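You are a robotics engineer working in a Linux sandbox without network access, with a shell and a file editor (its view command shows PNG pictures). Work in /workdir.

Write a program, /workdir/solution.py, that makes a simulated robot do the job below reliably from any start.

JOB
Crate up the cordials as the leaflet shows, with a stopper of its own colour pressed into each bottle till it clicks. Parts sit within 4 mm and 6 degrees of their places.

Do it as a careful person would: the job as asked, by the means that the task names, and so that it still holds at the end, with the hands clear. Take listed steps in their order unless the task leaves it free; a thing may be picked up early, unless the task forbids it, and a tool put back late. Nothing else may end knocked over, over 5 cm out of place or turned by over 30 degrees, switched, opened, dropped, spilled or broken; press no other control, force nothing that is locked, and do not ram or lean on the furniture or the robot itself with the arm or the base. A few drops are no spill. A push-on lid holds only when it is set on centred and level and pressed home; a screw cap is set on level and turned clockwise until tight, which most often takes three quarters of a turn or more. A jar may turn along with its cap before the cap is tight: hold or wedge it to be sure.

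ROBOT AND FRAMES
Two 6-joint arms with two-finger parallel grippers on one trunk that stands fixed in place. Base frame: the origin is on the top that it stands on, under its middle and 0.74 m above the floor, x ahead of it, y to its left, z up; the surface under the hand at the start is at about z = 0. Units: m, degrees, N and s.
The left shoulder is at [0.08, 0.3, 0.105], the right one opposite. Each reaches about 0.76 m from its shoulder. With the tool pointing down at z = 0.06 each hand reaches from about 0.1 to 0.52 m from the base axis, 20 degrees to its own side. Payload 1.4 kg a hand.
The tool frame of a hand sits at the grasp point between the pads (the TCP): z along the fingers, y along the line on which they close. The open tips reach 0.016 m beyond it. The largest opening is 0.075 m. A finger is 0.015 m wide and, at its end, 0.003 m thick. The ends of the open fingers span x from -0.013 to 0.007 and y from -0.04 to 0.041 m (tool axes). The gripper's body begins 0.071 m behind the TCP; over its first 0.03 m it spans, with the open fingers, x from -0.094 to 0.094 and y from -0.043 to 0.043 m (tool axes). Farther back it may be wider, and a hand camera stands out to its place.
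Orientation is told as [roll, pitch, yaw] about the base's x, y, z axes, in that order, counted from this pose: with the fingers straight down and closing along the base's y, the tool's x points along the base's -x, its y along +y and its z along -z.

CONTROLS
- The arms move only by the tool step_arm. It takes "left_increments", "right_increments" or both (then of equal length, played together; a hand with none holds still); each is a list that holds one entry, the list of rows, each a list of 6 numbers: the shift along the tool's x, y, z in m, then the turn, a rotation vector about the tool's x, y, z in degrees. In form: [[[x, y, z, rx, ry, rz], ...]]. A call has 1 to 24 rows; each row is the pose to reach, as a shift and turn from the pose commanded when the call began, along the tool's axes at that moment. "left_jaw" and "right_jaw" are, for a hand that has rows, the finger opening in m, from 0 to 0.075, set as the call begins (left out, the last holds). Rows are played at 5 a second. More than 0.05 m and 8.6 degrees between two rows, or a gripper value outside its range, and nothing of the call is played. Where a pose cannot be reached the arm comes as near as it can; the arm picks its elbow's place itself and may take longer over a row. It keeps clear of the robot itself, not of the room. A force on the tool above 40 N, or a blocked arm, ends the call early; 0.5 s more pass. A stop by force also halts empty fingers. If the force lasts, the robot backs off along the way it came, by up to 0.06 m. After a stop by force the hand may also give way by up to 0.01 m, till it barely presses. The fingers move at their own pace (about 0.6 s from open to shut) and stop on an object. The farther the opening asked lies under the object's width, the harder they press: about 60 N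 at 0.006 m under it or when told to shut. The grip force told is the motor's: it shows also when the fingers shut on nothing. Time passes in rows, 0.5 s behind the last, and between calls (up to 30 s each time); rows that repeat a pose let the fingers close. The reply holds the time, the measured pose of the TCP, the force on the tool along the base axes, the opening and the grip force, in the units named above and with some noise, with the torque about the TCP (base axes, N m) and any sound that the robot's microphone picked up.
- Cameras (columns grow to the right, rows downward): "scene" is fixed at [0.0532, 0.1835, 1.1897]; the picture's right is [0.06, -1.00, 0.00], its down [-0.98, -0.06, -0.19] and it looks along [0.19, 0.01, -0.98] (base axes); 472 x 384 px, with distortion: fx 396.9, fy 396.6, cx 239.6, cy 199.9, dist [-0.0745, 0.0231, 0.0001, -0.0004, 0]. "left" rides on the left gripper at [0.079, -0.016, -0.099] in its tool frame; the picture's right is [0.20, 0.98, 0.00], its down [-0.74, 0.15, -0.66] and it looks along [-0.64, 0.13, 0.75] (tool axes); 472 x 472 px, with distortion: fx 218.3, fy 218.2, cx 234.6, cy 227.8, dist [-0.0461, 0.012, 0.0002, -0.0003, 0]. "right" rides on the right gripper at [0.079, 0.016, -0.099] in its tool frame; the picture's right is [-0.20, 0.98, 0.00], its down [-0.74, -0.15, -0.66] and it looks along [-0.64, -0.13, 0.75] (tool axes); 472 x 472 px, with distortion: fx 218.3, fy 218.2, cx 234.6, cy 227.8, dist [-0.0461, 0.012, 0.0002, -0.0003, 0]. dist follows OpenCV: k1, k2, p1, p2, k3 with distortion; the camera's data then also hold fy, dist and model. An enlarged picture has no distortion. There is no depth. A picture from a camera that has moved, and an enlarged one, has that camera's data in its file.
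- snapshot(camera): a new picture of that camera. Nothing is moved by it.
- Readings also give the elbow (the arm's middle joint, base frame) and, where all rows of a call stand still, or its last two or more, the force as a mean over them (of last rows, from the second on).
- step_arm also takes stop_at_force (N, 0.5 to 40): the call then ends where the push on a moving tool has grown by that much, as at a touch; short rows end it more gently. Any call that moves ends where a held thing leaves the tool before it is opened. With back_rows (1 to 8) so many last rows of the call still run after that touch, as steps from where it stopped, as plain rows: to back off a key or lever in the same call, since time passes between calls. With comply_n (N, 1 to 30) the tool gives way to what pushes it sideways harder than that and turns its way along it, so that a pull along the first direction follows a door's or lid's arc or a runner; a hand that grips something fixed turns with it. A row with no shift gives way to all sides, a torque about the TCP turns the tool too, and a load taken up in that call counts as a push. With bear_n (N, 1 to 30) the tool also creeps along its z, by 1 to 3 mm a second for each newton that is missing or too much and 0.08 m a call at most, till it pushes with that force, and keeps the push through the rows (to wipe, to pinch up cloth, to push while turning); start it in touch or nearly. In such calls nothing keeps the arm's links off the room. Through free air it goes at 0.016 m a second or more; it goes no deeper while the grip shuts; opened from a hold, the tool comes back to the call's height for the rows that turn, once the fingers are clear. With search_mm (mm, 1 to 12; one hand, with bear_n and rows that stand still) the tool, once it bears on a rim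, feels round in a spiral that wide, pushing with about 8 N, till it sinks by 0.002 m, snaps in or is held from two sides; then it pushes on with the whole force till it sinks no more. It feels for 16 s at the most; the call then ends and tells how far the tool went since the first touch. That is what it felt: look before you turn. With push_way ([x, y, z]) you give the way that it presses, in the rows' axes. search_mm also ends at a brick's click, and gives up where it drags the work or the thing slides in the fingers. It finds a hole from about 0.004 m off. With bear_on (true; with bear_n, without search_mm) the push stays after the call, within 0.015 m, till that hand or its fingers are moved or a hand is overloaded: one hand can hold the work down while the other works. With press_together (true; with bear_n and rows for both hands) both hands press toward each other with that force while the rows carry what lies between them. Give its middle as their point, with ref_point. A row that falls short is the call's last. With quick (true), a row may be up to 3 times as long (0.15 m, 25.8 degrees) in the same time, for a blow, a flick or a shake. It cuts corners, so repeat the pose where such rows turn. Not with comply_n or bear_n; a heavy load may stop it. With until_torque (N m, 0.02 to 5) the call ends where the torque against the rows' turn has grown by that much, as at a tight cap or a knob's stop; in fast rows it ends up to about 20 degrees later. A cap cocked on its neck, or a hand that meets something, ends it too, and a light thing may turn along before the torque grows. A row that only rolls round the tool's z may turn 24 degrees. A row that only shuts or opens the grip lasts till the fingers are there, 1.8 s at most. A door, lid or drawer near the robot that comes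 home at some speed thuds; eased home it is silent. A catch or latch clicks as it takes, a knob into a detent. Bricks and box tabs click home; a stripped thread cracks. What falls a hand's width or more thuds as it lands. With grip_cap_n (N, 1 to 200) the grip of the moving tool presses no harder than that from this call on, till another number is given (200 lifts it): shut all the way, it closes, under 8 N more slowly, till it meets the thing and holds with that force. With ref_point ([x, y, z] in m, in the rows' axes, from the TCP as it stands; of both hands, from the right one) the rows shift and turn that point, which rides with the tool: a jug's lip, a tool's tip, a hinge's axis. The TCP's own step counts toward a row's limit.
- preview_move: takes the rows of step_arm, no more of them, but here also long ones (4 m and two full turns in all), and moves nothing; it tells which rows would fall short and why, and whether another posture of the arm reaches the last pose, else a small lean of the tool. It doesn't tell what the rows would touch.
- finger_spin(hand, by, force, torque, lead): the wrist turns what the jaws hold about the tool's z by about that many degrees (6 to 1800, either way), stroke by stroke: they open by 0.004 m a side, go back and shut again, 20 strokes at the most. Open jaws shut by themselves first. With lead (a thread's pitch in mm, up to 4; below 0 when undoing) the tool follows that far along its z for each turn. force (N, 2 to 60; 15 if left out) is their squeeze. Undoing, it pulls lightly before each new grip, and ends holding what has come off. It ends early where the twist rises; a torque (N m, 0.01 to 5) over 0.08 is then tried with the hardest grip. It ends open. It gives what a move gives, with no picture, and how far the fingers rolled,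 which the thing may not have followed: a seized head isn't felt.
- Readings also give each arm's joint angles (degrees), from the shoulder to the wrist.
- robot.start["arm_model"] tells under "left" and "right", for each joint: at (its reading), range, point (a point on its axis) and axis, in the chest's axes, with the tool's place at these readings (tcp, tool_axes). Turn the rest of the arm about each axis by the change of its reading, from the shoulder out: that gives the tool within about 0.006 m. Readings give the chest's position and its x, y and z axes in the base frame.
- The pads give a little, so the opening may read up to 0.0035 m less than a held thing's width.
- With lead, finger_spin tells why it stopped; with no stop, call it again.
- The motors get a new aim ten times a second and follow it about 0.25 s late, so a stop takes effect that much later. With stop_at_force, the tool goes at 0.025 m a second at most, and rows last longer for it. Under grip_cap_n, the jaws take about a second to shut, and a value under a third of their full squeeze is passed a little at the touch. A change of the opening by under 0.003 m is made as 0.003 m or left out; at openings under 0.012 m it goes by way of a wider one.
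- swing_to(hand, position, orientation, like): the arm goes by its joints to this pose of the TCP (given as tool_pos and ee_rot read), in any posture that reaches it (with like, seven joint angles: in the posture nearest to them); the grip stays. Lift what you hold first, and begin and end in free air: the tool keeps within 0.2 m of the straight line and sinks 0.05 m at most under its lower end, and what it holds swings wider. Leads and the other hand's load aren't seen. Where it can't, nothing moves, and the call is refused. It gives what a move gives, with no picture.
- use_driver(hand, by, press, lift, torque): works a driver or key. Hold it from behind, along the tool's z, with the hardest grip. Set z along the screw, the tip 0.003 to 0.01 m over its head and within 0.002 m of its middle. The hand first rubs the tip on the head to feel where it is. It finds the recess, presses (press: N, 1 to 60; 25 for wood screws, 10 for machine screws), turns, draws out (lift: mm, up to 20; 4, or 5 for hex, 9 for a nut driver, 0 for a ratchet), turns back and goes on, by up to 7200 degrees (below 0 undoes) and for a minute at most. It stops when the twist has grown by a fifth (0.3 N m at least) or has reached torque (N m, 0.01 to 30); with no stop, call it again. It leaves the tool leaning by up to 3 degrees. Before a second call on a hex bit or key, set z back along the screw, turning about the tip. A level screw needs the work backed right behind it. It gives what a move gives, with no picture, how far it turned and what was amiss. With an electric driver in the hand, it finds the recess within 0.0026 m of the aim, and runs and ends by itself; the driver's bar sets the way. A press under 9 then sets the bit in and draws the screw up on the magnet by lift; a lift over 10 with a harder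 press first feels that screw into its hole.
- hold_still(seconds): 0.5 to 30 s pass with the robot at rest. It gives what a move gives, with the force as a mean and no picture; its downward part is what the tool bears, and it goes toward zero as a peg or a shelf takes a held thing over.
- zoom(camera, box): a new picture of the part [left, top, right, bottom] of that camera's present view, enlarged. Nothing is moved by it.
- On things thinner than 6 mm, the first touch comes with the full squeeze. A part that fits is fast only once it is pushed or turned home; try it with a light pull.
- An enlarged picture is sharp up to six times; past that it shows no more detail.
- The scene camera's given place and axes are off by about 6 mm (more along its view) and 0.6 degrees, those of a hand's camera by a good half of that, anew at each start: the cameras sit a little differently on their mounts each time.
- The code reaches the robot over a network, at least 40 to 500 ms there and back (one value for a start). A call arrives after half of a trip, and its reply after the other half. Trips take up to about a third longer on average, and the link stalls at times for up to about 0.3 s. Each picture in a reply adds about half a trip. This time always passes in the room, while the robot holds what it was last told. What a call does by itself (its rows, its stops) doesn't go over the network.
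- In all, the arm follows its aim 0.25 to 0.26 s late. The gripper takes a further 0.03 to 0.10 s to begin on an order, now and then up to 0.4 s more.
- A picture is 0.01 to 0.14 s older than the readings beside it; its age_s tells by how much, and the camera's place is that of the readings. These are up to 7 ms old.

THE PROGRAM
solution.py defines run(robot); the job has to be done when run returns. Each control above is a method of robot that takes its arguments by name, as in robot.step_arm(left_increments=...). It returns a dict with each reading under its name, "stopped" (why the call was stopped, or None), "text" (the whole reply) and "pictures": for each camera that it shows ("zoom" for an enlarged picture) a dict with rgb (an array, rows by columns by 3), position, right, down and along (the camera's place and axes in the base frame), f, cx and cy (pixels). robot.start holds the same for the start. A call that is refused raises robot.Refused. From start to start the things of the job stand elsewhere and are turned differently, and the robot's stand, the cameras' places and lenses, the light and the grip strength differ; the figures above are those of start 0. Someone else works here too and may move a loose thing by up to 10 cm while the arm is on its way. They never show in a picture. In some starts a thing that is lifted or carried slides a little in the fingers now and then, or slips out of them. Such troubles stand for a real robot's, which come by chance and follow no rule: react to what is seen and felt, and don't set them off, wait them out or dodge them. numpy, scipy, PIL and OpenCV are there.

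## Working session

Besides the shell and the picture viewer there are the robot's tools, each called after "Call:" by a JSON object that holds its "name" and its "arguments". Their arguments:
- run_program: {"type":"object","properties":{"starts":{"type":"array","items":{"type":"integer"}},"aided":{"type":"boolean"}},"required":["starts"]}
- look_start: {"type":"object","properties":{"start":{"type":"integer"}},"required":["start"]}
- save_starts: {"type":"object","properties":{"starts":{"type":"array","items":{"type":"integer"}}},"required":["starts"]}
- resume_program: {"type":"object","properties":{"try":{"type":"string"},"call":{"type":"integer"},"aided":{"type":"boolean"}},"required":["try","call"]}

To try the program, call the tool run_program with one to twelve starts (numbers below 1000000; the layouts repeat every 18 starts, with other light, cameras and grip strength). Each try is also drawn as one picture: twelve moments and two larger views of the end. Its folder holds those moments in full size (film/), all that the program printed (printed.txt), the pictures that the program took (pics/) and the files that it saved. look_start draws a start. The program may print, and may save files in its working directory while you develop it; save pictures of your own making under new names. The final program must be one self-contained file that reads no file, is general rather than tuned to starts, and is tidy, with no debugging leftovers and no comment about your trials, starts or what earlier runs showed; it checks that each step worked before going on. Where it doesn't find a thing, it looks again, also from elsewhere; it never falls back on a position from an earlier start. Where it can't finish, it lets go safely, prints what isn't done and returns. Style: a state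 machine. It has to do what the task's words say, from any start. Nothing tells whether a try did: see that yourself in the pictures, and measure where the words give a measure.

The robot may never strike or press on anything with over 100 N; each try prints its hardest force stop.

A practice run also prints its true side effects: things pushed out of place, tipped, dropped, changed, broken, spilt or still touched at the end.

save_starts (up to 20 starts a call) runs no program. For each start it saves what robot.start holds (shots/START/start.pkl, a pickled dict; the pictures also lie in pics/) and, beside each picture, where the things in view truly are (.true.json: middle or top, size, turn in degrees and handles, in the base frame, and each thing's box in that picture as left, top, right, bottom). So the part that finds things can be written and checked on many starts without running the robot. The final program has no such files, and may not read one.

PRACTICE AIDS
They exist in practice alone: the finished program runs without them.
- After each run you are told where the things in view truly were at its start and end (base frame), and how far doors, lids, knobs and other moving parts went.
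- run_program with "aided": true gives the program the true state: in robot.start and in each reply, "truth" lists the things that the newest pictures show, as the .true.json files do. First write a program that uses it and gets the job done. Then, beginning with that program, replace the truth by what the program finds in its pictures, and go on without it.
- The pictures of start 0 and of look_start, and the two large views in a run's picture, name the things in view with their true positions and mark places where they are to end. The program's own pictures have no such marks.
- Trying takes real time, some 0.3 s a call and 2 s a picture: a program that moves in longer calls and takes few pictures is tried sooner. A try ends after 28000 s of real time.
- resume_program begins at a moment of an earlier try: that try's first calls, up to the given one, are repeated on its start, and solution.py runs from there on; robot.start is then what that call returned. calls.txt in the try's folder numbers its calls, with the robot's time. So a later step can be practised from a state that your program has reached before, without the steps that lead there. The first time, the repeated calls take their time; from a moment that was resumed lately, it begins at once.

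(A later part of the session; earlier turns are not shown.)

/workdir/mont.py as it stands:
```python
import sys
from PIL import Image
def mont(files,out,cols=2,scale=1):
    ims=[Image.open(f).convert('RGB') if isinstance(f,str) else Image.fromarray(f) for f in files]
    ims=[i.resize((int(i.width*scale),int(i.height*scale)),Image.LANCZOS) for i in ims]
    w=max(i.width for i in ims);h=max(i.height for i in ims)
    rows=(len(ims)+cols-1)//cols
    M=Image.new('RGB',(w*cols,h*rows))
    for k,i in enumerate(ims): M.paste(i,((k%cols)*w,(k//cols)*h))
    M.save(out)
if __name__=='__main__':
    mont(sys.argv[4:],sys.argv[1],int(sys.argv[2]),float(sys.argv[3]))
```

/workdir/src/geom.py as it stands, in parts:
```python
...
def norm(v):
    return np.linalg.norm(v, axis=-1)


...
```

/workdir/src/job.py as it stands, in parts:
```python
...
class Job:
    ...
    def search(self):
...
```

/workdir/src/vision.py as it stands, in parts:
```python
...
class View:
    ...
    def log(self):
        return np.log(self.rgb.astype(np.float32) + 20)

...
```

```bash
cd /workdir; cat tmp/trace.py tmp/stop1.py; for s in 20 19; do echo "== $s"; grep -E "STATE|THING|LOST|NEG|BETTER|FOUND|TROUBLE|TRUTH NEW" runs/016_start$s/log.txt | cut -c1-5,12-130 | sed 's/  */ /g' | head -50; done
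```

```text
# ---- dev trace
import functools as _ft, pickle as _pk, os as _os
np.set_printoptions(precision=1, suppress=True, linewidth=220)
_log = open('log.txt', 'w'); _S = {'t': 0, 'truth': [], 'job': None, 'n': 0, 'pic': 0, 'seen': {}, 'stop': None}; _marks = []; _verd = []
def note(*a): print('%4d %4.0fs' % (_S['n'], _S['t']), *a, file=_log, flush=True)
_FL = dict(purple='plum', yellow='apple', pink='rhubarb', plum='plum', apple='apple', rhubarb='rhubarb')
def _tname(x):
    n = x['name'].split(); return n[-1] if n[-1] in ('crate', 'rack', 'block', 'leaflet') else x['name'] if n[-1] == 'divider' else _FL.get(n[0], '') + ' ' + n[-1]
def _near(t):
    xs = [x for x in _S['truth'] if _tname(x) == t.name]
    return min(xs, key=lambda x: norm(x['centre'] - t.middle)) if xs and t.known else None
def _err(t):
    x = _near(t); return '' if x is None else 'err%s tilt %.1f/%.0f' % ((t.middle - x['centre']) * 1e3, tilt_of(t.pose) / DEG, x.get('tilt', -1))
def _wrap(cls, name, after):
    f = getattr(cls, name)
    @_ft.wraps(f)
    def g(self, *a, **k):
        r = f(self, *a, **k); after(self, r, *a, **k); return r
    setattr(cls, name, g)
def _cam(rig, view): return next(n for n, l in rig.lenses.items() if l.camera == view.camera)
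def _call(rig, r, name, **k):
    _S['n'] += 1; _S['t'] = r.get('time_s', _S['t']); _S['pic'] += len(r.get('pictures', {})); _S['force'] = {h: r.get(h + '_ft_force') for h in HANDS}
    if r.get('pictures') and 'truth' in r:
        _S['truth'] = r['truth']['things'] if isinstance(r['truth'], dict) else r['truth']
        for x in _S['truth']:
            old = _S['seen'].setdefault(x['name'], []); c = np.array(x['centre']); held = any(a.load and a.load.name == _tname(x) for a in rig.arms.values()) or _S['job'].leg and _S['job'].leg.thing.name == _tname(x) and _S['state'] in ('verify', 'release')
            if all(norm(c - o) > 0.007 for o in old):
                if _S['t'] > 100 and not held: note('TRUTH NEW', x['name'], c * 1e3, x.get('yaw'), x.get('tilt'))
                old.append(c)
    if r.get('stopped'): note('STOPPED', r['stopped'][:150])
    for l in r['text'].splitlines():
        if any(w in l for w in ('sound', 'click', 'thud', 'heard', 'reach')): note('TEXT', l[:150])
_wrap(Rig, 'call', _call)
def _fit(rig, r, view, wanted=None, search=True):
    j = _S['job']; cam = _cam(rig, view)
    if wanted: return
    _marks.append((_S['n'], cam, {t.name + str(k): (o.uv, o.trust) for k, (t, o) in enumerate(r.items()) if hasattr(o, 'trust')}))
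    if j.leg and view.focal[0] not in (rig.lenses[cam].focal[0],):
        ts = [j.leg.thing] + ([j.leg.target.bearer] if j.leg.target.bearer and j.leg.arm.load else [])
        s = ' | '.join('%s n%d s%.2f %s' % (t.kind, len(r[t].edge), r[t].support, _err(t)) for t in ts if t in r)
        if j.leg.arm.load: s += ' miss %s' % (j.leg.arm.miss(j.setting_pose(), j.key_points()).mean(0) * 1e3)
        note('  fit', cam, s)
    else: note('  fit', cam, ' '.join('%.2f' % o.support for o in r.values()))
_wrap(Rig, 'fit', _fit)
def _verdict(l, r, thing, outlines, paints):
    o = outlines.get(thing); x = _near(thing); a = paints.agreement(thing, l.rig.known(), l.rig.balls()) if thing.flavour else (0, 0)
    _verd.append(dict(n=_S['n'], state=_S['state'], cam=_cam(l.rig, paints.view), f=paints.view.focal[0], name=thing.name, v=r, seen=a[0], match=a[1], ne=len(o.edge) if o else 0, sup=o.support if o else 0, err=None if x is None else thing.middle - x['centre'], tilt=(tilt_of(thing.pose) / DEG, x and x.get('tilt')), bearer=type(thing.bearer).__name__, pos=thing.middle))
    if r < 0: note('  NEG', thing.name, _cam(l.rig, paints.view), 'seen %.2f match %.2f' % a, 'n%d s%.2f' % (_verd[-1]['ne'], _verd[-1]['sup']), _err(thing))
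_wrap(Lookout, 'verdict', _verdict)
_wrap(Lookout, 'better_pose', lambda l, r, t, *a: r is not None and note('  BETTER', t.name, untwist(inv(t.pose) @ r) * np.repeat([1e3, 1 / DEG], 3), _err(t)))
_wrap(Survey, 'accept', lambda s, r, t, T, view: note('  FOUND', t.name, _cam(s.rig, view), t.middle * 1e3, _err(t)))
_wrap(Survey, 'lose', lambda s, r, t: note('  LOST', t.name, t.middle * 1e3))
def _glide(arm, r, T, *a, **k):
    j = _S['job']; P = j.key_points() if arm.load else np.zeros((1, 3))
    note('    glide', arm.hand[0], 'miss', arm.miss(T, P).mean(0) * 1e3, 'h %.1f' % (j.height() * 1e3) if arm.load else '', 'push %.1f' % arm.push, 'F', np.round(_S['force'][arm.hand]), 'jaw %.1f' % (arm.jaw * 1e3), 'tilt %.1f' % (norm(rotvec((inv(T) @ arm.pose)[:3, :3])) / DEG))
_wrap(Drive, 'glide', _glide)
_wrap(Pilot, 'go', lambda p, r, arm, q, *a, **k: note('   go', arm.hand, (q / DEG).round(), 'miss', arm.miss(forward(arm.foot.value, q), np.zeros((1, 3)))[0] * 1e3))
def _state(name):
    f = getattr(Job, name)
    @_ft.wraps(f)
    def g(self, *a):
        _S['job'] = self; l = self.leg; _S['state'] = name
        note(name.upper(), *([l.thing.name, l.thing.middle * 1e3, l.arm.hand, 'lean %.0f' % (np.arctan2(l.hold.tool[0, 2], -l.hold.tool[2, 2]) / DEG), l.hold.point * 1e3, 'price %.1f' % l.price, 'to', l.target.pose[:3, 3] * 1e3] if name == 'approach' else []))
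        if name == 'choose' and not self.legs:
            for t in self.rig.things: note('  THING', t.name, t.middle * 1e3 if t.known else 'MISSING', _err(t), 'unproven' * (t in self.survey.unproven))
            for a_ in self.rig.arms.values(): note('   zero', a_.zero.value / DEG, 'mount', untwist(inv(a_.nominal_mount) @ a_.mount.value) * np.repeat([1e3, 1 / DEG], 3), 'sd', np.sqrt(np.diag(self.rig.belief.covariance)[a_.mount.rows][:3]) * 1e3)
        if name in ('choose', 'recover', 'search'):
            robot, self.rig.robot = self.rig.robot, None; _os.makedirs('ck', exist_ok=True)
            try: _pk.dump((name, _dump(self)), open('ck/%04d.pkl' % _S['n'], 'wb'))
            except Exception as e: note('ck failed', repr(e))
            self.rig.robot = robot
        if _S['stop'] and _S['stop'](self, name): return None
        try: return f(self, *a)
        except Trouble as e: note('TROUBLE', e); raise
    setattr(Job, name, g)
class _P(_pk.Pickler):
    def persistent_id(s, o): return o.__name__ if isinstance(o, type) and globals().get(o.__name__) is o and o.__module__ == Job.__module__ else None
class _U(_pk.Unpickler):
    def persistent_load(s, n): return globals()[n]
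def _dump(job):
    import io, zlib; b = io.BytesIO(); rgb = {n: l.rgb for n, l in job.rig.lenses.items()}
    for l in job.rig.lenses.values(): l.rgb = None
    try: _P(b, 4).dump(job)
    finally:
        for n, l in job.rig.lenses.items(): l.rgb = rgb[n]
    return zlib.compress(b.getvalue(), 1)
def _load(fn):
    import io, zlib; name, b = _pk.load(open(fn, 'rb')); return name, _U(io.BytesIO(zlib.decompress(b))).load()
for _n in 'prepare search choose approach reach grasp draw lift carry align lower press release verify recover trace inspect give_up report'.split():
    if hasattr(Job, _n): _state(_n)
_run0 = run
def run(robot):
    try: _run0(robot)
    finally:
        _pk.dump(_marks, open('marks.pkl', 'wb')); _pk.dump(_verd, open('verd.pkl', 'wb')); print('pictures', _S['pic'], 'time', _S['t'], 'rss', __import__('resource').getrusage(0).ru_maxrss // 1024)
_S['stop'] = lambda job, name: name == 'choose' or job.troubles
== 20
 17 FOUND leaflet scene [634.3 295.8 133.2] 
 17 FOUND crate scene [377.4 -68.2 37. ] err[-10.6 4.8 -0. ] tilt 0.0/0
 17 FOUND rack scene [384.9 292.9 13. ] 
 17 FOUND block scene [235. 10.9 9. ] 
 17 FOUND rhubarb bottle scene [ 212.7 -203.6 26.1] err[-37.3 -5.6 0.1] tilt 88.2/90
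 17 FOUND apple bottle scene [ 563.5 -137.7 82.5] err[-12.5 6.3 -0.5] tilt 0.0/0
 17 FOUND plum bottle scene [ 330.6 -451. 82.5] err[-15.4 9. -0.5] tilt 0.0/0
 17 FOUND rhubarb bottle scene [ 340. -246.1 82.5] err[-11. 8.9 -0.5] tilt 0.0/0
 17 FOUND apple bottle scene [ 434.9 -267.5 82.5] err[-13.1 8.5 -0.5] tilt 0.0/0
 17 FOUND plum bottle scene [ 129.3 -104.9 82.5] err[-11.7 9.1 -0.5] tilt 0.0/0
 17 FOUND rhubarb stopper scene [560. 51. 14.5] err[-10. 7. -0.5] tilt 0.0/0
 17 FOUND plum stopper scene [438.4 95.7 14.5] err[-8.6 7.7 -0.5] tilt 0.0/0
 17 FOUND apple stopper scene [372. 96.8 14.5] err[-8. 9.8 -0.5] tilt 0.0/0
 17 FOUND rhubarb stopper scene [315.8 90.9 14.5] err[-9.2 8.9 -0.5] tilt 0.0/0
 17 FOUND plum stopper scene [121.9 115.9 14.5] err[-8.1 10.9 -0.5] tilt 0.0/0
 17 FOUND apple stopper scene [176.5 -6.9 14.5] err[-8.5 10.1 -0.5] tilt 0.0/0
 57 BETTER rhubarb bottle [ 2.7 0.6 138.4 179.2 -0.1 -4.1] err[-14. -0.7 0.8] tilt 87.7/90
 69 THING leaflet [629.5 325.5 133.2] unproven
 69 THING crate [392.2 -55.2 36.7] err[ 4.2 17.8 -0.3] tilt 0.1/0 
 69 THING rack [389. 304. 12.9] 
 69 THING block [247.9 17. 8.9] unproven
 69 THING long divider [435.9 322.8 54.6] err[-3.1 18.8 -0.4] tilt 0.5/0 
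 69 THING short divider [389.3 304.7 54.8] err[-2.7 17.7 -0.2] tilt 0.2/0 
 69 THING short divider [342.6 286.6 54.9] err[-2.4 17.6 -0.1] tilt 0.1/0 
 69 THING plum bottle [143.1 -97.2 82.4] err[ 2.1 16.8 -0.6] tilt 0.0/0 
 69 THING plum bottle [ 358.4 -445.3 82.5] err[12.4 14.7 -0.5] tilt 0.0/0 
 69 THING apple bottle [ 457. -258. 82.5] err[ 9. 18. -0.5] tilt 0.0/0 
 69 THING apple bottle [ 582.4 -122.9 82.5] err[ 6.4 21.1 -0.5] tilt 0.0/0 
 69 THING rhubarb bottle [ 359.7 -238.5 82.6] err[ 8.7 16.5 -0.4] tilt 0.0/0 
 69 THING rhubarb bottle [ 257.2 -184.2 26.7] err[ 7.2 13.8 0.7] tilt 90.0/90 
 69 THING plum stopper [131.8 117.9 14.5] err[ 1.8 12.9 -0.5] tilt 0.0/0 
 69 THING plum stopper [449.1 107.5 14.5] err[ 2.1 19.5 -0.5] tilt 0.0/0 
 69 THING apple stopper [188.7 -3.3 14.6] err[ 3.7 13.7 -0.4] tilt 0.0/0 
 69 THING apple stopper [382.2 105.1 14.6] err[ 2.2 18.1 -0.4] tilt 0.0/0 
 69 THING rhubarb stopper [326.5 98.8 14.7] err[ 1.5 16.8 -0.3] tilt 0.0/0 
 69 THING rhubarb stopper [572.7 65. 14.6] err[ 2.7 21. -0.4] tilt 0.0/0 
== 19
 12 FOUND leaflet scene [627.1 436.1 133.2] 
 12 FOUND crate scene [552.6 14.3 37. ] err[ -7.4 -19.7 -0. ] tilt 0.0/0
 12 FOUND rack scene [354.6 388. 13. ] 
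 12 FOUND apple bottle scene [124.6 -44.7 82.5] err[ -6.4 -16.7 -0.5] tilt 0.0/0
 12 FOUND rhubarb bottle scene [ 374.5 -304.9 82.5] err[ 12.5 -39.9 -0.5] tilt 0.0/0
 12 FOUND plum bottle scene [ 264.5 -220.5 82.5] err[ 1.5 -29.5 -0.5] tilt 0.0/0
 12 FOUND apple stopper scene [339.9 207.4 14.5] err[ -6.1 -13.6 -0.5] tilt 0.0/0
 12 FOUND plum stopper scene [383.9 143.6 14.5] err[ -7.1 -13.4 -0.5] tilt 0.0/0
 12 FOUND apple stopper scene [336.8 152.2 14.5] err[ -6.2 -12.8 -0.5] tilt 0.0/0
 12 FOUND rhubarb stopper scene [337.1 -96.3 14.5] err[ -8.9 -13.3 -0.5] tilt 0.0/0
 12 FOUND rhubarb stopper scene [119.4 42.7 14.5] err[ -9.6 -12.3 -0.5] tilt 0.0/0
 14 FOUND plum bottle left [ 475.5 -160.2 82.5] err[ -5.5 -12.2 -0.5] tilt 0.0/0
 14 FOUND rhubarb bottle left [367.1 28.3 82.5] err[-5.9 -6.7 -0.5] tilt 0.0/0
 14 FOUND apple bottle left [ 563.3 -136.6 82.5] err[ -4.7 -11.6 -0.5] tilt 0.0/0
 14 FOUND plum stopper left [ 151.3 -285.2 14.5] err[-8.7 -8.2 -0.5] tilt 0.0/0
 66 NEG apple bottle left seen 0.60 match -0.61 n12 s0.35 err[-14.4 -7.5 -0.6] tilt 0.0/0
 66 NEG rhubarb stopper left seen 1.00 match -0.27 n14 s0.50 err[-14.3 -8.3 -0.5] tilt 0.0/0
 68 NEG apple bottle left seen 0.62 match -0.59 n43 s0.49 err[-15.7 -7.4 -0.5] tilt 0.1/0
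 68 LOST apple bottle [115.3 -35.4 82.5]
 78 NEG rhubarb bottle scene seen 0.38 match -0.25 n21 s0.49 err[-16.5 -11.5 -0.4] tilt 0.1/0
 79 FOUND apple bottle scene [115.2 -33.8 82.5] err[-15.8 -5.8 -0.5] tilt 0.0/0
 87 NEG rhubarb stopper left seen 1.00 match -0.21 n12 s0.53 err[-15.5 -6.5 -0.6] tilt 0.0/0
 89 THING leaflet [613.6 446.1 133.1] unproven
 89 THING crate [545.1 24.4 37. ] err[-14.9 -9.6 -0. ] tilt 0.1/0 
 89 THING rack [347.4 394.1 13. ] 
 89 THING block MISSING 
 89 THING long divider [394.2 413.4 54.9] err[-11.8 -6.6 -0.1] tilt 0.3/0 
 89 THING short divider [348. 393.3 55.2] err[-13. -5.7 0.2] tilt 0.3/0 
 89 THING short divider [302.8 372.2 55. ] err[-13.2 -5.8 0. ] tilt 0.1/0 
 89 THING plum bottle [ 466.5 -158.5 82.5] err[-14.5 -10.5 -0.5] tilt 0.1/0 
 89 THING plum bottle [ 246.6 -198.7 82.6] err[-16.4 -7.7 -0.4] tilt 0.1/0 
 89 THING apple bottle [ 553.5 -135. 82.4] err[-14.5 -10. -0.6] tilt 0.0/0 
 89 THING apple bottle [115.7 -33.7 82.4] err[-15.3 -5.7 -0.6] tilt 0.0/0 
 89 THING rhubarb bottle [358.1 28. 82.5] err[-14.9 -7. -0.5] tilt 0.0/0 
 89 THING rhubarb bottle [ 345.6 -274.8 82.6] err[-16.4 -9.8 -0.4] tilt 0.1/0 
 89 THING plum stopper [ 142.6 -284.8 14.5] err[-17.4 -7.8 -0.5] tilt 0.0/0 
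 89 THING plum stopper [378.1 149.4 14.4] err[-12.9 -7.6 -0.6] tilt 0.0/0 
 89 THING apple stopper [330.7 157.1 14.5] err[-12.3 -7.9 -0.5] tilt 0.0/0 
 89 THING apple stopper [333.1 213.8 14.6] err[-12.9 -7.2 -0.4] tilt 0.0/0 
 89 THING rhubarb stopper [113.4 48.8 14.5] err[-15.6 -6.2 -0.5] tilt 0.0/0 
 89 THING rhubarb stopper [331.2 -91.3 14.6] err[-14.8 -8.3 -0.4] tilt 0.0/0 
```

```bash
cd /workdir; cat > tmp/things.py <<'E'
import sys,re,glob,numpy as np
for d in sorted(glob.glob('runs/%s_start*'%sys.argv[1])):
    P=[];E=[];N=[];out=[]
    for l in open(d+'/log.txt'):
        if 'THING' in l:
            m=re.search(r'THING (.*?) \[(.*?)\] err\[(.*?)\] tilt (.*?)/(\S+)',l)
            if 'MISSING' in l: out.append(l.split('THING')[1].strip()); continue
            if not m: continue
            P.append(np.array(m[2].split(),float));E.append(np.array(m[3].split(),float));N.append(m[1])
            if abs(float(m[4])-float(m[5]))>3: out.append('%s tilt %s/%s'%(m[1],m[4],m[5]))
            if 'unproven' in l: out.append(m[1]+' unproven')
    if not P: print(d,'none'); continue
    P=np.array(P);E=np.array(E)
    A=np.zeros((len(P),2,3));A[:,0,0]=1;A[:,1,1]=1;A[:,0,2]=-P[:,1];A[:,1,2]=P[:,0]
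    ok=np.ones(len(P),bool)
    for _ in range(3):
        x=np.linalg.lstsq(A[ok].reshape(-1,3),E[ok,:2].ravel(),rcond=None)[0]
        R=np.c_[E[:,:2]-A@x,E[:,2]]; ok=np.linalg.norm(R,axis=1)<max(3,2*np.median(np.linalg.norm(R,axis=1)))
    out+=['%s %s'%(n,r.round(1)) for n,r in zip(N,R) if np.linalg.norm(r)>2.5]
    print(d[5:],'gauge',x[:2].round(),round(np.degrees(x[2]),1),out)
E
./py tmp/things.py 016; for s in 30 32; do echo "== $s"; grep -E "LOST|NEG|BETTER|TROUBLE|TRUTH NEW" runs/016_start$s/log.txt | cut -c1-5,12-130 | sed 's/  */ /g' | head -24; done
```

```text
016_start19 gauge [-15.  -6.] -0.4 ['block MISSING']
016_start20 gauge [ 4. 10.] 1.1 ['plum bottle [-3.6  4.2 -0.6]']
016_start21 gauge [-4.  1.] -0.2 ['apple stopper tilt 86.1/90']
016_start22 gauge [-5.  8.] 0.2 ['rhubarb stopper unproven', 'rhubarb stopper [-1.378e+02  5.652e+02 -5.000e-01]']
016_start23 gauge [-12.   3.] -0.4 []
016_start24 gauge [ 0. -1.] 0.6 []
016_start25 gauge [4. 0.] -0.0 ['rhubarb stopper tilt 60.7/64', 'apple bottle [-3.5  0.1 -0.6]']
016_start26 gauge [2. 8.] 0.1 []
016_start30 gauge [-10.  -6.] -0.8 ['plum stopper tilt 110.5/64', 'apple stopper unproven', 'plum stopper [12.3 -1.3  3.4]']
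016_start32 gauge [16. -3.] 1.2 ['block unproven', 'rhubarb bottle [ -98.7 -210.    -0.5]']
016_start33 gauge [4. 5.] 1.3 []
016_start35 gauge [-3. -7.] -0.6 []
== 30
 20 NEG plum bottle left seen 0.31 match -0.24 n11 s0.40 err[-13.7 -21.4 -0.5] tilt 0.0/0
 31 NEG plum stopper left seen 1.00 match -0.95 n16 s0.24 err[ 0.1 626.9 2.1] tilt 90.4/64
 32 NEG plum stopper left seen 1.00 match -0.87 n40 s0.09 err[ 0.1 626.9 2.1] tilt 90.4/64
 32 LOST plum stopper [285.1 448.9 15.1]
 40 NEG rhubarb bottle right seen 0.44 match -1.00 n16 s0.12 err[-15.6 -11.4 -0.6] tilt 0.0/0
 40 NEG rhubarb stopper right seen 1.00 match -1.00 n17 s0.06 err[-17.3 -13.5 -0.5] tilt 0.0/0
 42 NEG rhubarb bottle right seen 0.44 match -0.96 n46 s0.16 err[-15.6 -9.8 -0.6] tilt 0.0/0
 42 LOST rhubarb bottle [ 353.4 -536.8 82.4]
 44 NEG rhubarb stopper right seen 1.00 match -0.64 n36 s0.10 err[-17.3 -11.7 -0.5] tilt 0.0/0
 44 LOST rhubarb stopper [ 357.7 -639.7 14.5]
 46 NEG crate right seen 0.00 match 0.00 n94 s0.29 err[-12.6 -9. -0.1] tilt 0.1/0
 46 NEG plum bottle right seen 1.00 match -0.52 n43 s0.18 err[-12.2 -10. -0.6] tilt 0.0/0
 46 NEG apple bottle right seen 0.50 match -0.53 n29 s0.33 err[-15. -8.3 -0.5] tilt 0.0/0
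 46 NEG apple bottle right seen 1.00 match -0.34 n41 s0.28 err[-14.4 -10.5 -0.5] tilt 0.0/0
 46 NEG rhubarb bottle right seen 1.00 match -0.49 n43 s0.20 err[-13.5 -10.5 -0.4] tilt 0.0/0
 46 NEG plum stopper right seen 1.00 match -0.89 n14 s0.05 err[ 1.7 -5.6 2.9] tilt 97.2/64
 46 NEG plum stopper right seen 1.00 match -0.40 n16 s0.01 err[-13.3 -8.5 -0.5] tilt 0.0/0
 46 NEG apple stopper right seen 1.00 match -0.61 n16 s0.03 err[-12.9 -7.2 -0.4] tilt 0.0/0
 46 NEG apple stopper right seen 0.70 match -0.85 n8 s0.04 err[-12.4 -9.6 -0.5] tilt 0.0/0
 52 NEG crate right seen 0.00 match 0.00 n70 s0.29 err[-12.9 -8.9 -0.1] tilt 0.1/0
 52 NEG plum stopper right seen 1.00 match -0.67 n12 s0.14 err[ 1.3 -5.3 3.2] tilt 98.7/64
 52 NEG rhubarb stopper right seen 1.00 match -0.59 n16 s0.05 err[-12.4 -6.7 -0.4] tilt 0.0/0
 61 NEG plum bottle scene seen 1.00 match -0.45 n86 s0.03 err[-50.2 4.3 -57.4] tilt 90.3/0
 61 LOST plum bottle [ 93.8 -546.7 25.6]
== 32
 29 NEG apple stopper left seen 0.57 match -0.74 n6 s0.00 err[ 9.8 8.2 -0.5] tilt 0.0/0
 31 NEG apple stopper left seen 0.66 match -0.98 n11 s0.17 err[ 8.7 8.3 -0.5] tilt 0.0/0
 31 LOST apple stopper [555.7 31.3 14.5]
 41 NEG plum bottle right seen 0.43 match -0.47 n9 s0.02 err[ 23.1 -3.1 -56.9] tilt 90.3/0
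 44 NEG plum bottle right seen 0.44 match -0.50 n38 s0.05 err[ 28.9 -2.8 -56.9] tilt 90.4/0
 44 LOST plum bottle [ 205.9 -206.8 26.1]
 46 NEG plum bottle right seen 0.49 match -0.71 n16 s0.25 err[ 9.4 41.3 -57. ] tilt 90.0/0
 49 NEG plum bottle left seen 0.28 match -0.59 n56 s0.03 err[ 9.4 41.3 -57. ] tilt 90.0/0
 49 NEG plum bottle right seen 0.49 match -0.56 n49 s0.14 err[ 9.4 41.3 -57. ] tilt 90.0/0
 49 NEG plum bottle scene seen 0.87 match -0.46 n23 s0.01 err[ 9.4 41.3 -57. ] tilt 90.0/0
 49 LOST plum bottle [ 186.4 -162.7 26. ]
 55 NEG plum bottle right seen 0.86 match -0.20 n34 s0.06 err[ 25.2 56.3 -56.8] tilt 89.5/0
 58 NEG plum bottle scene seen 0.87 match -0.22 n83 s0.10 err[ 25.6 56.6 -56.8] tilt 89.5/0
 58 LOST plum bottle [ 202.6 -147.4 26.2]
 62 NEG plum bottle left seen 0.85 match -0.58 n85 s0.05 err[ 55.3 -9.9 -57. ] tilt 90.0/0
 62 LOST plum bottle [ 232.3 -213.9 26. ]
 64 BETTER plum stopper [ 6.8 -2.2 41.8 -165.9 -6. 32.5] err[27.2 8.4 3. ] tilt 95.5/64
 87 NEG plum bottle left seen 0.94 match -0.38 n25 s0.08 err[ 29.6 12.4 -57. ] tilt 90.0/0
 89 NEG plum bottle left seen 0.94 match -0.26 n102 s0.07 err[ 29.6 12.4 -57. ] tilt 90.0/0
 89 LOST plum bottle [ 206.6 -191.6 26. ]
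 94 TRUTH NEW stopper block [239. 16. 9.] -88.0 0
```

```bash
cd /workdir; cat src/rig.py src/plan.py
```

```text
from space import *

# ---------------------------------------------------------------- driving the arms


class Trouble(Exception):
    """A step did not work as meant."""


class Drive(Arm):
    """Moves an arm. A joint trails its aim by its friction, so the aim runs that far ahead of where it should be."""
    FRICTION = np.radians([0.17, 0.33, 0.41, 0.41, 0.3, 0.3])
    STIFFNESS = np.array([80, 80, 80, 10, 10, 10.0])

    def __init__(self, rig, hand):
        super().__init__(rig.belief, hand, rig.robot.start)
        self.rig, self.aim, self.way, self.bias = rig, self.reading.copy(), np.zeros(6), np.zeros(6)
        self.held_width = 0.0

    def read(self, reply):
        T = pose(reply[self.hand + "_tool_pos"], from_rpy(reply[self.hand + "_ee_rot"]))
        q = inverse(self.nominal_foot, T)
        if np.isnan(q).any():
            q = np.radians((np.delete(reply[self.hand + "_joint angles"], 2) - READING_ZERO) * READING_SIGN[self.hand])
        self.take_reading(q)
        self.jaw = reply[self.hand + "_grip_width"]

    @property
    def lost_load(self):
        return self.load is not None and self.jaw < 0.45 * self.held_width

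    def sag(self, q):
        """How far the aim must lie off a reading to bear the load and to push."""
        return -self.load_torques(link_frames(self.nominal_foot, q + self.zero.value)) / self.STIFFNESS

    def send(self, aims, jaw=None):
        """Plays one row for each aim."""
        while len(aims):
            poses = inv(forward(self.nominal_foot, self.aim)) @ forward(self.nominal_foot, np.array(aims[:24]))
            rows = [untwist(T) for T in poses]
            count = next((k for k, row in enumerate(rows) if norm(row[3:]) > 2.4), len(rows))
            rows = [[float(v) for v in np.r_[row[:3], row[3:] / DEG]] for row in rows[:count]]
            grip = {} if jaw is None else {self.hand + "_jaw": float(jaw)}
            for aim in aims[:count]:
                rest = aims[count - 1] - aim
                self.trail = np.where(np.abs(rest) > 1.5 * DEG, np.sign(rest), self.trail)
            reply = self.rig.call("step_arm", **{self.hand + "_increments": [rows]}, **grip)
            self.aim, aims, jaw = aims[count - 1], aims[count:], None
            if reply["stopped"] or "out of reach" in reply["text"]:
                self.regain()
                raise Trouble(f"the {self.hand} arm was stopped")
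            if self.lost_load:
                raise Trouble(f"the {self.load.name} has slipped out")

    def regain(self):
        """Makes the aim known again after a stop, by sending the arm to where it is."""
        self.aim, self.way, self.bias, self.push = self.reading, np.zeros(6), np.zeros(6), 0.0
        aim = np.clip(self.reading + self.sag(self.reading) * (not self.lost_load), LOWEST, HIGHEST)
        T, like = forward(self.nominal_foot, aim), aim / DEG * READING_SIGN[self.hand] + READING_ZERO
        self.rig.call("swing_to", hand=self.hand, position=[float(v) for v in T[:3, 3]], orientation=to_rpy(T[:3, :3]),
                      like=[float(v) for v in np.insert(like, 2, 0)])
        self.aim = aim

    def follow(self, path, stride=0.035, jaw=None, learn=0.5, push=None):
        """Goes along a path of true postures, gently at both ends, while the downward push changes to a new value."""
        push = self.push if push is None else push
        lengths = np.r_[0, np.cumsum(np.maximum(travel(np.diff(path, axis=0)), 1e-9))]
        count = int(np.ceil(max(lengths[-1] / stride + 0.5, abs(push - self.push) / 3)))
        shares = np.convolve(np.ones(count), [0.25, 0.5, 0.25]) if count > 1 else np.array([0.7, 0.3])
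        marks = np.unique(np.r_[np.cumsum(shares) / shares.sum() * lengths[-1], lengths[1:-1]])
        postures = np.array([np.interp(marks, lengths, joint) for joint in np.transpose(path)]).T
        aims, last = [], self.reading
        for joints, self.push in zip(postures, np.interp(marks, lengths[[0, -1]], [self.push, push])):
            q = self.unbent(joints)
            moves = np.abs(q - last) > 0.04 * DEG
            self.way, last = np.where(moves, np.sign(q - last), self.way), np.where(moves, q, last)
            aims.append(np.clip(q + self.sag(q) + self.bias + self.way * self.FRICTION, LOWEST, HIGHEST))
        aims, self.push = self.within_row_limits(aims), push
        self.send(aims + aims[-1:], jaw)
        self.bias = self.bias + learn * np.clip(q - self.reading, -0.7 * DEG, 0.7 * DEG)

    def within_row_limits(self, aims):
        rows, last = [], self.aim
        for aim in aims:
            step = untwist(inv(forward(self.nominal_foot, last)) @ forward(self.nominal_foot, aim))
            rows += list(np.linspace(last, aim, int(max(norm(step[:3]) / 0.045, norm(step[3:]) / (7.5 * DEG))) + 2)[1:])
            last = aim
        return rows

    def posture_for(self, T):
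        return inverse(self.foot.value, T @ inv(self.wobble.value))

    def glide(self, T, stride=0.012, **options):
        """Takes the tool along a straight line to a pose."""
        start = self.pose
        step = untwist(inv(start) @ T)
        shares = np.linspace(0, 1, int(norm(step[:3]) / 0.02) + 2)
        path = self.posture_for(start @ np.array([twist(step * share) for share in shares]))
        if np.isnan(path).any():
            raise Trouble(f"the {self.hand} arm is too short")
        self.follow(path, stride, **options)

    def miss(self, T, points):
        """How far points that ride on the tool are from where they would be with the tool at T."""
        return apply(self.pose, points) - apply(T, points)

    def settle(self, T, points=np.zeros((1, 3)), tolerance=0.0008):
        """Corrects the aim till these points on the tool are where they should be. Height counts for less."""
        for _ in range(5):
            if norm(self.miss(T, points) * [1, 1, 0.4]).max() < tolerance:
                break
            self.glide(T)

    def grip(self, jaw):
        self.send([self.aim] * 5, jaw)

    def let_go(self, jaw):
        """Opens the fingers, once what they hold bears its own weight."""
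        if self.load and not self.lost_load:
            self.glide(self.pose, learn=0, push=9.81 * self.load.shape.mass)
        self.load, self.push = None, 0.0
        self.grip(jaw)

    def on_tool(self, jaw=0.0):
        """Balls of the hand, as open as it is or is to be, and of what it holds."""
        balls = hand_balls(self.hand, max(jaw, self.jaw))
        return np.r_[balls, moved_balls(self.load.place.value, self.load.shape.balls)] if self.load else balls


class Rig:
    """The robot: both arms, the cameras, and the things that they have found."""
    FAR_X = 0.78

    def __init__(self, robot):
        self.robot, self.belief, self.rng = robot, Belief(), np.random.default_rng(0)
        self.arms = {hand: Drive(self, hand) for hand in HANDS}
        self.lenses = {name: View(robot.start["pictures"][name], None) for name in CAMERAS}
        self.scene = Estimate(self.belief, camera_pose(robot.start["pictures"]["scene"]),
                              np.array([0.006, 0.006, 0.01, 0.011, 0.011, 0.011]))
        for name, lens in self.lenses.items():
            lens.camera = self.arms[name].camera if name in HANDS else self.scene.mounted
        self.things, self.heard, self.woods = [], "", {}

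    def call(self, name, **arguments):
        try:
            reply = getattr(self.robot, name)(**arguments)
        except self.robot.Refused as refusal:
            raise Trouble(f"{name} was refused: {refusal}") from refusal
        if "left_tool_pos" in reply:
            for arm in self.arms.values():
                arm.read(reply)
        self.heard += str(reply.get("heard") or "")
        return reply

    def balls(self):
        return np.concatenate([arm.balls() for arm in self.arms.values()] + [POLE_BALLS])

    def fixed_balls(self, arm):
        """The parts of the robot that are in an arm's way wherever the other arm is."""
        return np.r_[POLE_BALLS, self.other(arm).balls()[:len(LINK_BALLS[0])]]

    def other(self, arm):
        return self.arms[OTHER[arm.hand]]

    def known(self):
        return [thing for thing in self.things if thing.known]

    def picture(self, name, middle=None, half=None):
        """A view from a camera: whole, or enlarged about a pixel."""
        lens = self.lenses[name]
        if middle is None:
            picture = self.call("snapshot", camera=name)["pictures"][name]
        else:
            half = np.clip(half, lens.size[0] / 12, lens.size[0] / 2) * lens.size / lens.size[0]
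            middle = np.clip(middle, half, lens.size - half)
            frame = [int(round(v)) for v in np.r_[middle - half, middle + half]]
            picture = self.call("zoom", camera=name, box=frame)["pictures"]["zoom"]
        if name in HANDS:
            arm = self.arms[name]
            q = inverse(arm.nominal_foot, camera_pose(picture) @ inv(arm.nominal_mount))
            arm.take_reading(np.where(np.isnan(q), arm.reading, q))
        return View(picture, lens.camera)

    def picture_of(self, name, points):
        """A view from a camera, enlarged to just hold these points."""
        lens = self.lenses[name]
        uv = np.clip(lens.pixels(points), 0, lens.size)
        least = lens.size[0] / 2 * lens.focal[0] / norm(points.mean(0) - lens.camera()[0][:3, 3]) / 4000
        half = max(((uv.max(0) - uv.min(0)) * lens.size[0] / lens.size).max() / 2 + 4, least)
        return self.picture(name) if half > lens.size[0] * 0.42 else self.picture(name, (uv.max(0) + uv.min(0)) / 2, half)

    def fit(self, view, wanted=None, search=True):
        wanted = wanted or [thing for thing in self.known() if thing.kind not in ("leaflet", "rack")]
        outlines = fit_view(self.belief, view, wanted, self.known(), self.balls, self.rng, search)
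        return {outline.thing: outline for outline in outlines}
from look import *

# ---------------------------------------------------------------- choosing how to move a thing

HOVER = 0.035


class Hold:
    """A way to hold a thing: a point of it, which lies so far down the pads, and the lean of the tool against it."""

    def __init__(self, point, depth, lean, width, gap, price=0.0, heading=0):
        self.point, self.width, self.opening = np.array(point, float), width, min(width + 2 * gap, 0.075)
        self.tool = tool_pose(point, heading * DEG, lean * DEG) @ pose((-PAD_MIDDLE, 0, -depth))
        self.price = price + (min(abs(lean), 60) / 45) ** 2


def holds_for(thing):
    """The holds of a thing, and the turns about its own z that leave it the same."""
    shape, leans = thing.shape, (-40, -25, -12, 0, 10, 20, 28, 36, 44, 52, 60)
    if isinstance(shape, Crate):
        walls = [((0, s * 0.061, 0.074), 0.008, 0) for s in (-1, 1)]
        walls += [((s * 0.0915, y, 0.074), 0.01, 90) for s in (-1, 1) for y in (-0.028, 0.028)]
        return [Hold(point, -0.002, lean, width, 0.01, 0, heading + flip)
                for point, width, heading in walls for flip in (0, 180) for lean in leans], np.zeros(1)
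    if isinstance(shape, Divider):
        places = (0, -0.058, 0.058) if shape.half > 0.07 else (-0.022, 0.022, -0.034, 0.034)
        return [Hold((x, 0, shape.height - down), 0, lean, 0.004, 0.009, 12 * abs(x))
                for x in places for down in (0.006, 0.02) for lean in leans], np.array([0, np.pi])
    if isinstance(shape, Bottle):
        holds = [Hold((0, 0, 0.153), 0, lean, 0.028, 0.014) for lean in leans + (70, 80)]
        holds += [Hold((0, 0, 0.085), 0.002, lean, 0.052, 0.012, 1) for lean in (-75, 55, 64, 73, 90, 105, 120)]
    else:
        holds = []
        for lean in leans + (-55, -70, -90, -110, 70, 80, 90, 102, 115, 128, 145, 180, -135):
            drop = (0.007 * np.cos(lean * DEG) + (FINGER_SIDES - PAD_MIDDLE) * np.sin(lean * DEG)).max()
            height = shape.plug + 0.0005 + drop if abs(lean) <= 60 else 0.022
            holds.append(Hold((0, 0, height), FINGER_END - 0.007, lean, 0.03, 0.011))
    return holds, np.arange(36) * np.pi / 18


class Spot:
    """A pose for a thing, counted from what bears it there. On its way down the thing meets guides at the entries."""

    def __init__(self, local, bearer=None, entries=(0.014,), price=0.0):
        self.local, self.bearer, self.entries, self.price = local, bearer, entries, price
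        self.rise = entries[0] + 0.006

    @property
    def pose(self):
        return self.bearer.pose @ self.local if self.bearer else self.local


def spot_of(thing):
    """The spot where a thing is now."""
    in_crate = thing.bearer is not None and thing.bearer.kind == "crate"
    return Spot(thing.place.value, thing.bearer, (Divider.height if in_crate else 0.015,))


class Leg:
    """One arm takes a thing from one spot to another. At each, the hold is turned about the thing's z."""

    def __init__(self, thing, way, source, target, turns, price):
        self.thing, (self.arm, self.hold), self.source, self.target = thing, way, source, target
        self.taking, self.setting, self.price = *turn(2, turns), price
        self.planned, self.failures = source.pose, 0


class Planner:
    """Finds the cheapest chain of legs that brings a thing to its goal, by way of free spots on the table."""
    LEG_PRICE = 3.0

    def __init__(self, rig, thing):
        self.rig, self.thing = rig, thing
        self.holds, self.spins = holds_for(thing)
        self.others = [other for other in rig.known() if not other.rides_on(thing)]
        self.spaces = {arm: Space(arm, self.others, rig.fixed_balls(arm), rig.FAR_X) for arm in rig.arms.values()}

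    @cached_property
    def ways(self):
        return [(arm, hold) for arm in self.spaces for hold in self.holds if self.fits(arm, hold)]

    def fits(self, arm, hold):
        """Whether the hand, but for its fingers, keeps off the thing that it holds, and all of it off what rides on that."""
        balls = moved_balls(self.thing.pose @ hold.tool, hand_balls(arm.hand, hold.opening))
        palm = balls[:len(PALM_BALLS) + len(CAMERA_BALLS)]
        return all(part.gap(palm if part is self.thing else balls) > 0.003
                   for part in self.rig.known() if part.rides_on(self.thing))

    def prices(self, arm, hold, spot):
        """The price of having the tool at a spot, for each turn of the hold about the thing."""
        space, tools = self.spaces[arm], spot.pose @ turn(2, self.spins) @ hold.tool
        Q = space.solve(lifted(tools[:, None], np.array([0, 0.3, 1]) * max(spot.rise, HOVER)))
        prices, ok = np.full(len(tools), np.inf), ~np.isnan(Q).any((1, 2))
        if ok.any():
            Q = Q[ok]
            room = space.clearance(Q.reshape(-1, 6), hand_balls(arm.hand, hold.opening)).reshape(-1, 3).min(1)
            strain = (np.maximum(1 - space.slack(Q).min(1) / (12 * DEG), 0) ** 2
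                      + np.maximum(1 - stretch(Q).min(1) / (35 * DEG), 0) ** 2)
            awkward = 0.5 * Q[:, 0, 4] ** 2 + 0.1 * Q[:, 0, 5] ** 2
            prices[ok] = np.where(room > 0.001, 4 * np.maximum(1 - room / 0.014, 0) ** 2 + 4 * strain + awkward, np.inf)
        return prices

    def table(self, spot):
        """Prices for each way of holding (rows) and each turn (columns)."""
        return np.array([self.prices(*way, spot) for way in self.ways])

    def room(self, T):
        """How near the thing would come to any other at this pose."""
        balls = moved_balls(T, self.thing.shape.balls)
        return min(other.gap(balls) for other in self.others)

    def free_spots(self, count, rests):
        """Spots on the table with room about them."""
        rng, spots = self.rig.rng, []
        for _ in range(40 * count if rests else 0):
            T = flat_pose(rng.uniform(0.14, 0.52), rng.uniform(-0.5, 0.5), rng.uniform(-np.pi, np.pi))
            T = T @ rests[len(spots) % len(rests)]
            room = self.room(T)
            inside = any(other.kind in ("crate", "rack") and norm((other.pose - T)[:2, 3]) < 0.1 for other in self.others)
            if room > 0.025 and not inside:
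                spots.append(Spot(T, price=self.LEG_PRICE + 2 * max(1 - room / 0.07, 0)))
            if len(spots) == count:
                break
        return spots

    def first_leg(self, goal):
        """The first leg of the cheapest chain, or None. Its price is that of the whole chain."""
        source, spots, tables = spot_of(self.thing), [goal], [self.table(goal)]
        if np.isinf(tables[0]).all():
            return None
        start, own = self.table(source), np.array([hold.price for _, hold in self.ways])
        rests = self.thing.shape.rests[:2 if source.pose[2, 2] < 0.9 else 1]
        for batch in range(5):
            least = np.array([table.min(1) for table in tables])
            onward = np.r_[0, np.full(len(spots) - 1, np.inf)]
            for _ in range(3):
                by_way = (least + onward[:, None]).min(0) + own
                onward[1:] = (least + by_way).min(1)[1:] + [spot.price for spot in spots[1:]]
            totals = start.min(1) + own + least + onward[:, None]
            if totals.min() < 5 + 3 * batch or not rests or np.isinf(start).all():
                break
            more = self.free_spots(12, rests)
            spots, tables = spots + more, tables + [self.table(spot) for spot in more]
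        if np.isinf(totals.min()):
            return None
        k, way = np.unravel_index(totals.argmin(), totals.shape)
        turns = self.spins[[start[way].argmin(), tables[k][way].argmin()]]
        return Leg(self.thing, self.ways[way], source, spots[k], turns, totals.min())

    def redirect(self, leg, spots):
        """Aims a leg at the cheapest of these spots, for the thing as it truly lies in the fingers."""
        hold = copy(leg.hold)
        hold.tool = inv(self.thing.place.value)
        prices = np.array([self.prices(leg.arm, hold, spot) + spot.price for spot in spots])
        if np.isinf(prices).all():
            raise Trouble(f"the {self.thing.name} can't be set down as it is held")
        k, spin = np.unravel_index(prices.argmin(), prices.shape)
        leg.target, leg.setting = spots[k], turn(2, self.spins[spin])
```

```bash
cd /workdir; sed -n 255,324p src/survey.py; sed -n 1,14p src/look.py
```

```text
        return [pose((apply(T, head) - apply(M, head)) * [1, 1, 0]) @ M for M in poses]

    def accept(self, thing, T, view):
        """Takes a guess, which tells nothing about the camera that it was made with."""
        covariance = self.rig.belief.covariance.copy()
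        self.suppose(thing, T, 0.4)
        self.rig.fit(view, self.family(thing))
        self.rig.belief.covariance = covariance
        self.suppose(thing, thing.pose, 1)
        thing.place.loosen(spread([0.04, 0.04, 0], 0), inv(thing.pose) @ pose(thing.middle))
        self.rig.fit(view, self.family(thing), search=False)
        self.unproven.add(thing)

    def vacant(self, thing, T):
        """Whether nothing known stands where the thing's middle would be, and it was not lost from just there."""
        middle = apply(T, UP * thing.shape.height / 2)[None]
        if any(name == thing.name and norm(place - middle[0]) < 0.012 for name, place in self.refuted):
            return False
        return all(other.shape.distance(apply(inv(other.pose), middle))[0] > 0 and norm(other.middle - middle[0]) > 0.02
                   for other in self.rig.known() if other is not thing)

    def find_furniture(self, thing, paints):
        edges = thing.shape.marks(0.02)
        for divider in self.dividers:
            if divider.bearer is thing:
                M = divider.place.value
                edges += [np.c_[apply(M, e[:, :3]), e[:, 3:6] @ M[:3, :3].T, e[:, 6:9] @ M[:3, :3].T, e[:, 9:]]
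                          for e in divider.shape.marks(0.015)[::2]]
        edges = np.concatenate(edges)
        edges[:, 2] = np.round(edges[:, 2] / 0.002) * 0.002
        guesses = [T for merit, T in Marks(paints).search(edges) if merit > 0.6 and self.vacant(thing, T)]
        trials = [(self.trial(thing, T, 0.4, [paints.view])[0], T) for T in guesses]
        trials = [(trust.sum(), T) for trust, T in trials if trust.sum() > 25 and trust.mean() > 0.5]
        if trials:
            self.accept(thing, max(trials, key=lambda trial: trial[0])[1], paints.view)

    def guesses(self, thing, paints):
        """Poses in which the thing may rest, each with the area of paint that speaks for it."""
        found = [paints.search(thing, rest, self.rig.rng) for rest in thing.shape.rests]
        return [(shown * (1 if T[2, 2] > 0.9 else 0.85), T) for T, shown, whole in filter(None, found)
                if shown > 0.4 * whole and self.vacant(thing, T)]

    def find_painted(self, things, paints):
        """Finds missing bottles or stoppers, the most telling first."""
        best = {}
        while True:
            wanted = {thing.flavour: thing for thing in things if not thing.found}
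            for flavour in sorted(wanted.keys() - best.keys()):
                best[flavour] = max(self.guesses(wanted[flavour], paints), key=lambda guess: guess[0], default=(0, None))
            flavour = max(wanted, key=lambda name: best[name][0], default=None)
            if flavour is None or not best[flavour][0]:
                return
            thing, T = wanted[flavour], best.pop(flavour)[1]
            if self.vacant(thing, T):
                self.accept(thing, T, paints.view)
                paints.strike(thing)

    def search(self, paints):
        """Looks for all that is missing in a view."""
        for thing in self.furniture:
            if not thing.found:
                self.find_furniture(thing, paints)
        for thing in self.rig.known():
            if thing.flavour or thing is self.leaflet:
                paints.strike(thing)
        for things in (self.bottles, self.stoppers):
            self.find_painted(things, paints)
        Y = apply(paints.back, TABLE_POINTS)
        seen = (Y[:, 2] > 0.05) & (paints.sample(paints.open, paints.view.project(Y)) > 0)
        self.chances[seen] *= 0.4
from survey import *

# ---------------------------------------------------------------- getting about and looking

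HOME = np.radians([0, -15, -25, -15, 0, 0])
ABOVE_BOTTLES, ABOVE_ALL = 0.2, 0.29


def sample_points(thing):
    """A few points spread over a thing's outside."""
    corners = np.concatenate([solid.corners for solid in thing.shape.solids])
    return apply(thing.pose, corners[::max(len(corners) // 12, 1)])
```

```bash
cd /workdir; for s in 22 32; do echo "== $s"; grep -E "THING.*(bottle|stopper)" runs/016_start$s/log.txt | cut -c1-5,12-130 | sed 's/  */ /g' | grep -E "$( [ $s = 22 ] && echo 'rhubarb st' || echo bottle)"; grep -E "FOUND.*(bottle|rhubarb st)" runs/016_start$s/log.txt | cut -c1-5,12-130 | sed 's/  */ /g' | grep -E "$( [ $s = 22 ] && echo 'rhubarb st' || echo 'plum b|rhubarb b')"; done; ls runs/016_start32 runs/016_start32/pics | head -40; cat dev.py | head -60
```

```text
== 22
 62 THING rhubarb stopper [ 18.4 566. 14.5] err[-145.6 573. -0.5] tilt 0.0/0 unproven
 62 THING rhubarb stopper [ 513.2 -315.2 14.8] err[-3.8 9.8 -0.2] tilt 0.0/0 
 14 FOUND rhubarb stopper scene [ 527.6 -322.4 14.5] err[10.6 2.6 -0.5] tilt 0.0/0
 14 FOUND rhubarb stopper scene [ 14.1 571.2 14.5] err[-149.9 578.2 -0.5] tilt 0.0/0
== 32
 101 THING plum bottle [ 197.4 -204.4 82.6] err[20.4 -0.4 -0.4] tilt 0.0/0 
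 101 THING plum bottle [570. -67.1 82.5] err[18. 7.9 -0.5] tilt 0.0/0 
 101 THING apple bottle [159.7 -92.4 82.3] err[17.7 -0.4 -0.7] tilt 0.1/0 
 101 THING apple bottle [ 398.1 -351.4 82.4] err[23.1 4.6 -0.6] tilt 0.0/0 
 101 THING rhubarb bottle [ 357.8 -180.8 82.5] err[19.8 4.2 -0.5] tilt 0.0/0 
 101 THING rhubarb bottle [ 263.7 -393. 82.5] err[ -74.3 -208. -0.5] tilt 0.0/0 
 16 FOUND rhubarb bottle scene [ 243.1 -400.2 82.5] err[ 3.1 -5.2 -0.5] tilt 0.0/0
 16 FOUND plum bottle scene [559.8 -77.7 82.5] err[ 7.8 -2.7 -0.5] tilt 0.0/0
 16 FOUND rhubarb bottle scene [ 344.1 -189.6 82.5] err[ 6.1 -4.6 -0.5] tilt 0.0/0
 16 FOUND plum bottle scene [ 190.4 -198.6 26. ] err[ 13.4 5.4 -57. ] tilt 90.0/0
 44 FOUND plum bottle right [ 186.4 -162.7 26. ] err[ 9.4 41.3 -57. ] tilt 90.0/0
 52 FOUND plum bottle right [ 202.3 -148. 26.2] err[ 25.3 56. -56.8] tilt 89.5/0
 58 FOUND plum bottle right [ 232.3 -213.9 26. ] err[ 55.3 -9.9 -57. ] tilt 90.0/0
 84 FOUND plum bottle scene [ 206.6 -191.6 26. ] err[ 29.6 12.4 -57. ] tilt 90.0/0
 89 FOUND plum bottle left [ 197.2 -205.1 82.5] err[20.2 -1.1 -0.5] tilt 0.0/0
runs/016_start32:
calls.txt
ck
film
film.png
log.txt
marks.pkl
pics
printed.txt
rec.pkl
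solution.py
verd.pkl

runs/016_start32/pics:
000_left.json
000_left.png
000_right.json
000_right.png
000_scene.json
000_scene.png
012_zoom.json
012_zoom.png
013_zoom.json
013_zoom.png
014_zoom.json
014_zoom.png
015_zoom.json
015_zoom.png
016_zoom.json
016_zoom.png
017_zoom.json
017_zoom.png
018_zoom.json
018_zoom.png
019_zoom.json
019_zoom.png
020_zoom.json
020_zoom.png
025_left.json
025_left.png
import sys;sys.path.insert(0,'/workdir/src')
import numpy as np, cv2, pickle, json, glob
from scipy.spatial.transform import Rotation as Rot
from mont import mont
np.set_printoptions(precision=4,suppress=True,linewidth=170)
def camR(p):
    R=np.array([p['right'],p['down'],p['along']]).T
    u,_,vt=np.linalg.svd(R); return u@vt
def proj(p,X,R=None,t=None):
    R=camR(p) if R is None else R; t=np.array(p['position']) if t is None else t
    Y=(np.atleast_2d(X)-t)@R
    z=np.maximum(Y[:,2],1e-3);x=Y[:,0]/z;y=Y[:,1]/z
    if p.get('dist') is not None:
        k1,k2,p1,p2,_=p['dist']; r2=np.minimum(x*x+y*y,3); d=1+k1*r2+k2*r2*r2
        x,y=x*d+2*p1*x*y+p2*(r2+2*x*x),y*d+p1*(r2+2*y*y)+2*p2*x*y
    return np.c_[p['f']*x+p['cx'],p.get('fy',p['f'])*y+p['cy']]
def Rz(d):
    return Rot.from_euler('z',d,degrees=True).as_matrix()
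def box_edges(c,size,yaw):
    s=np.array(size)/2; V=np.array([[i,j,k] for i in(-1,1) for j in(-1,1) for k in(-1,1)])*s
    V=V@Rz(yaw).T+c
    return [(V[a],V[b]) for a in range(8) for b in range(a) if bin(a^b).count('1')==1]
def draw(img,p,segs,col=(0,255,0),R=None,t=None,sc=1):
    for a,b in segs:
        X=a+np.linspace(0,1,12)[:,None]*(b-a)
        uv=(proj(p,X,R,t)+0.5)*sc-0.5
        if np.abs(uv).max()<5000: cv2.polylines(img,[np.round(uv*16).astype(np.int32)],False,col,1,cv2.LINE_AA,4)
def circle(c,r,n=16):
    a=np.linspace(0,2*np.pi,n+1); P=np.c_[r*np.cos(a),r*np.sin(a),0*a]+c
    return list(zip(P[:-1],P[1:]))
def truth(i):
    T={}
    for c in ['scene','left','right']:
        for x in json.load(open(f'/workdir/shots/{i}/pics/000_{c}.true.json'))['things']:
            T[(x['name'],tuple(x['centre']))]=x
    return list(T.values())
def truth_segs(T):
    S=[]
    for x in T:
        c=np.array(x['centre'])
        if 'stopper' in x['name']: S+=circle([c[0],c[1],0.029],0.015)
        elif 'bottle' in x['name']: S+=circle([c[0],c[1],0.165],0.013)+circle([c[0],c[1],0.0],0.026)
        elif 'leaf' not in x['name']: S+=box_edges(c,x['size'],x['yaw'])
    return S
def pics(run):
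    log=pickle.load(open(glob.glob(f'/workdir/runs/{run}')[0]+'/log.pkl','rb')); out=[]; last=log[0][2]
    for n,kw,r in log:
        if 'left_tool_pos' in r: last=r
        if n=='start': continue
        for k,p in r['pictures'].items():
            p=dict(p); p['cam']=kw.get('camera',k); p['r']=last; p['zoom']=k=='zoom'; out.append(p)
    return log,out
def overlay(view,outlines,sc=2,r=1.0):
    from geom import inv
    im=cv2.resize(view.rgb,None,fx=sc,fy=sc,interpolation=cv2.INTER_CUBIC)
    C,J=view.camera()
    for o in outlines:
        o.linearise(C,J); o.match(1)
        for u,t in zip((o.uv+.5)*sc-.5,o.trust):
            cv2.circle(im,tuple(np.round(u*16).astype(int)),int(16*r),(0,255,0) if t>.4 else (0,80,255),-1,cv2.LINE_AA,4)
```

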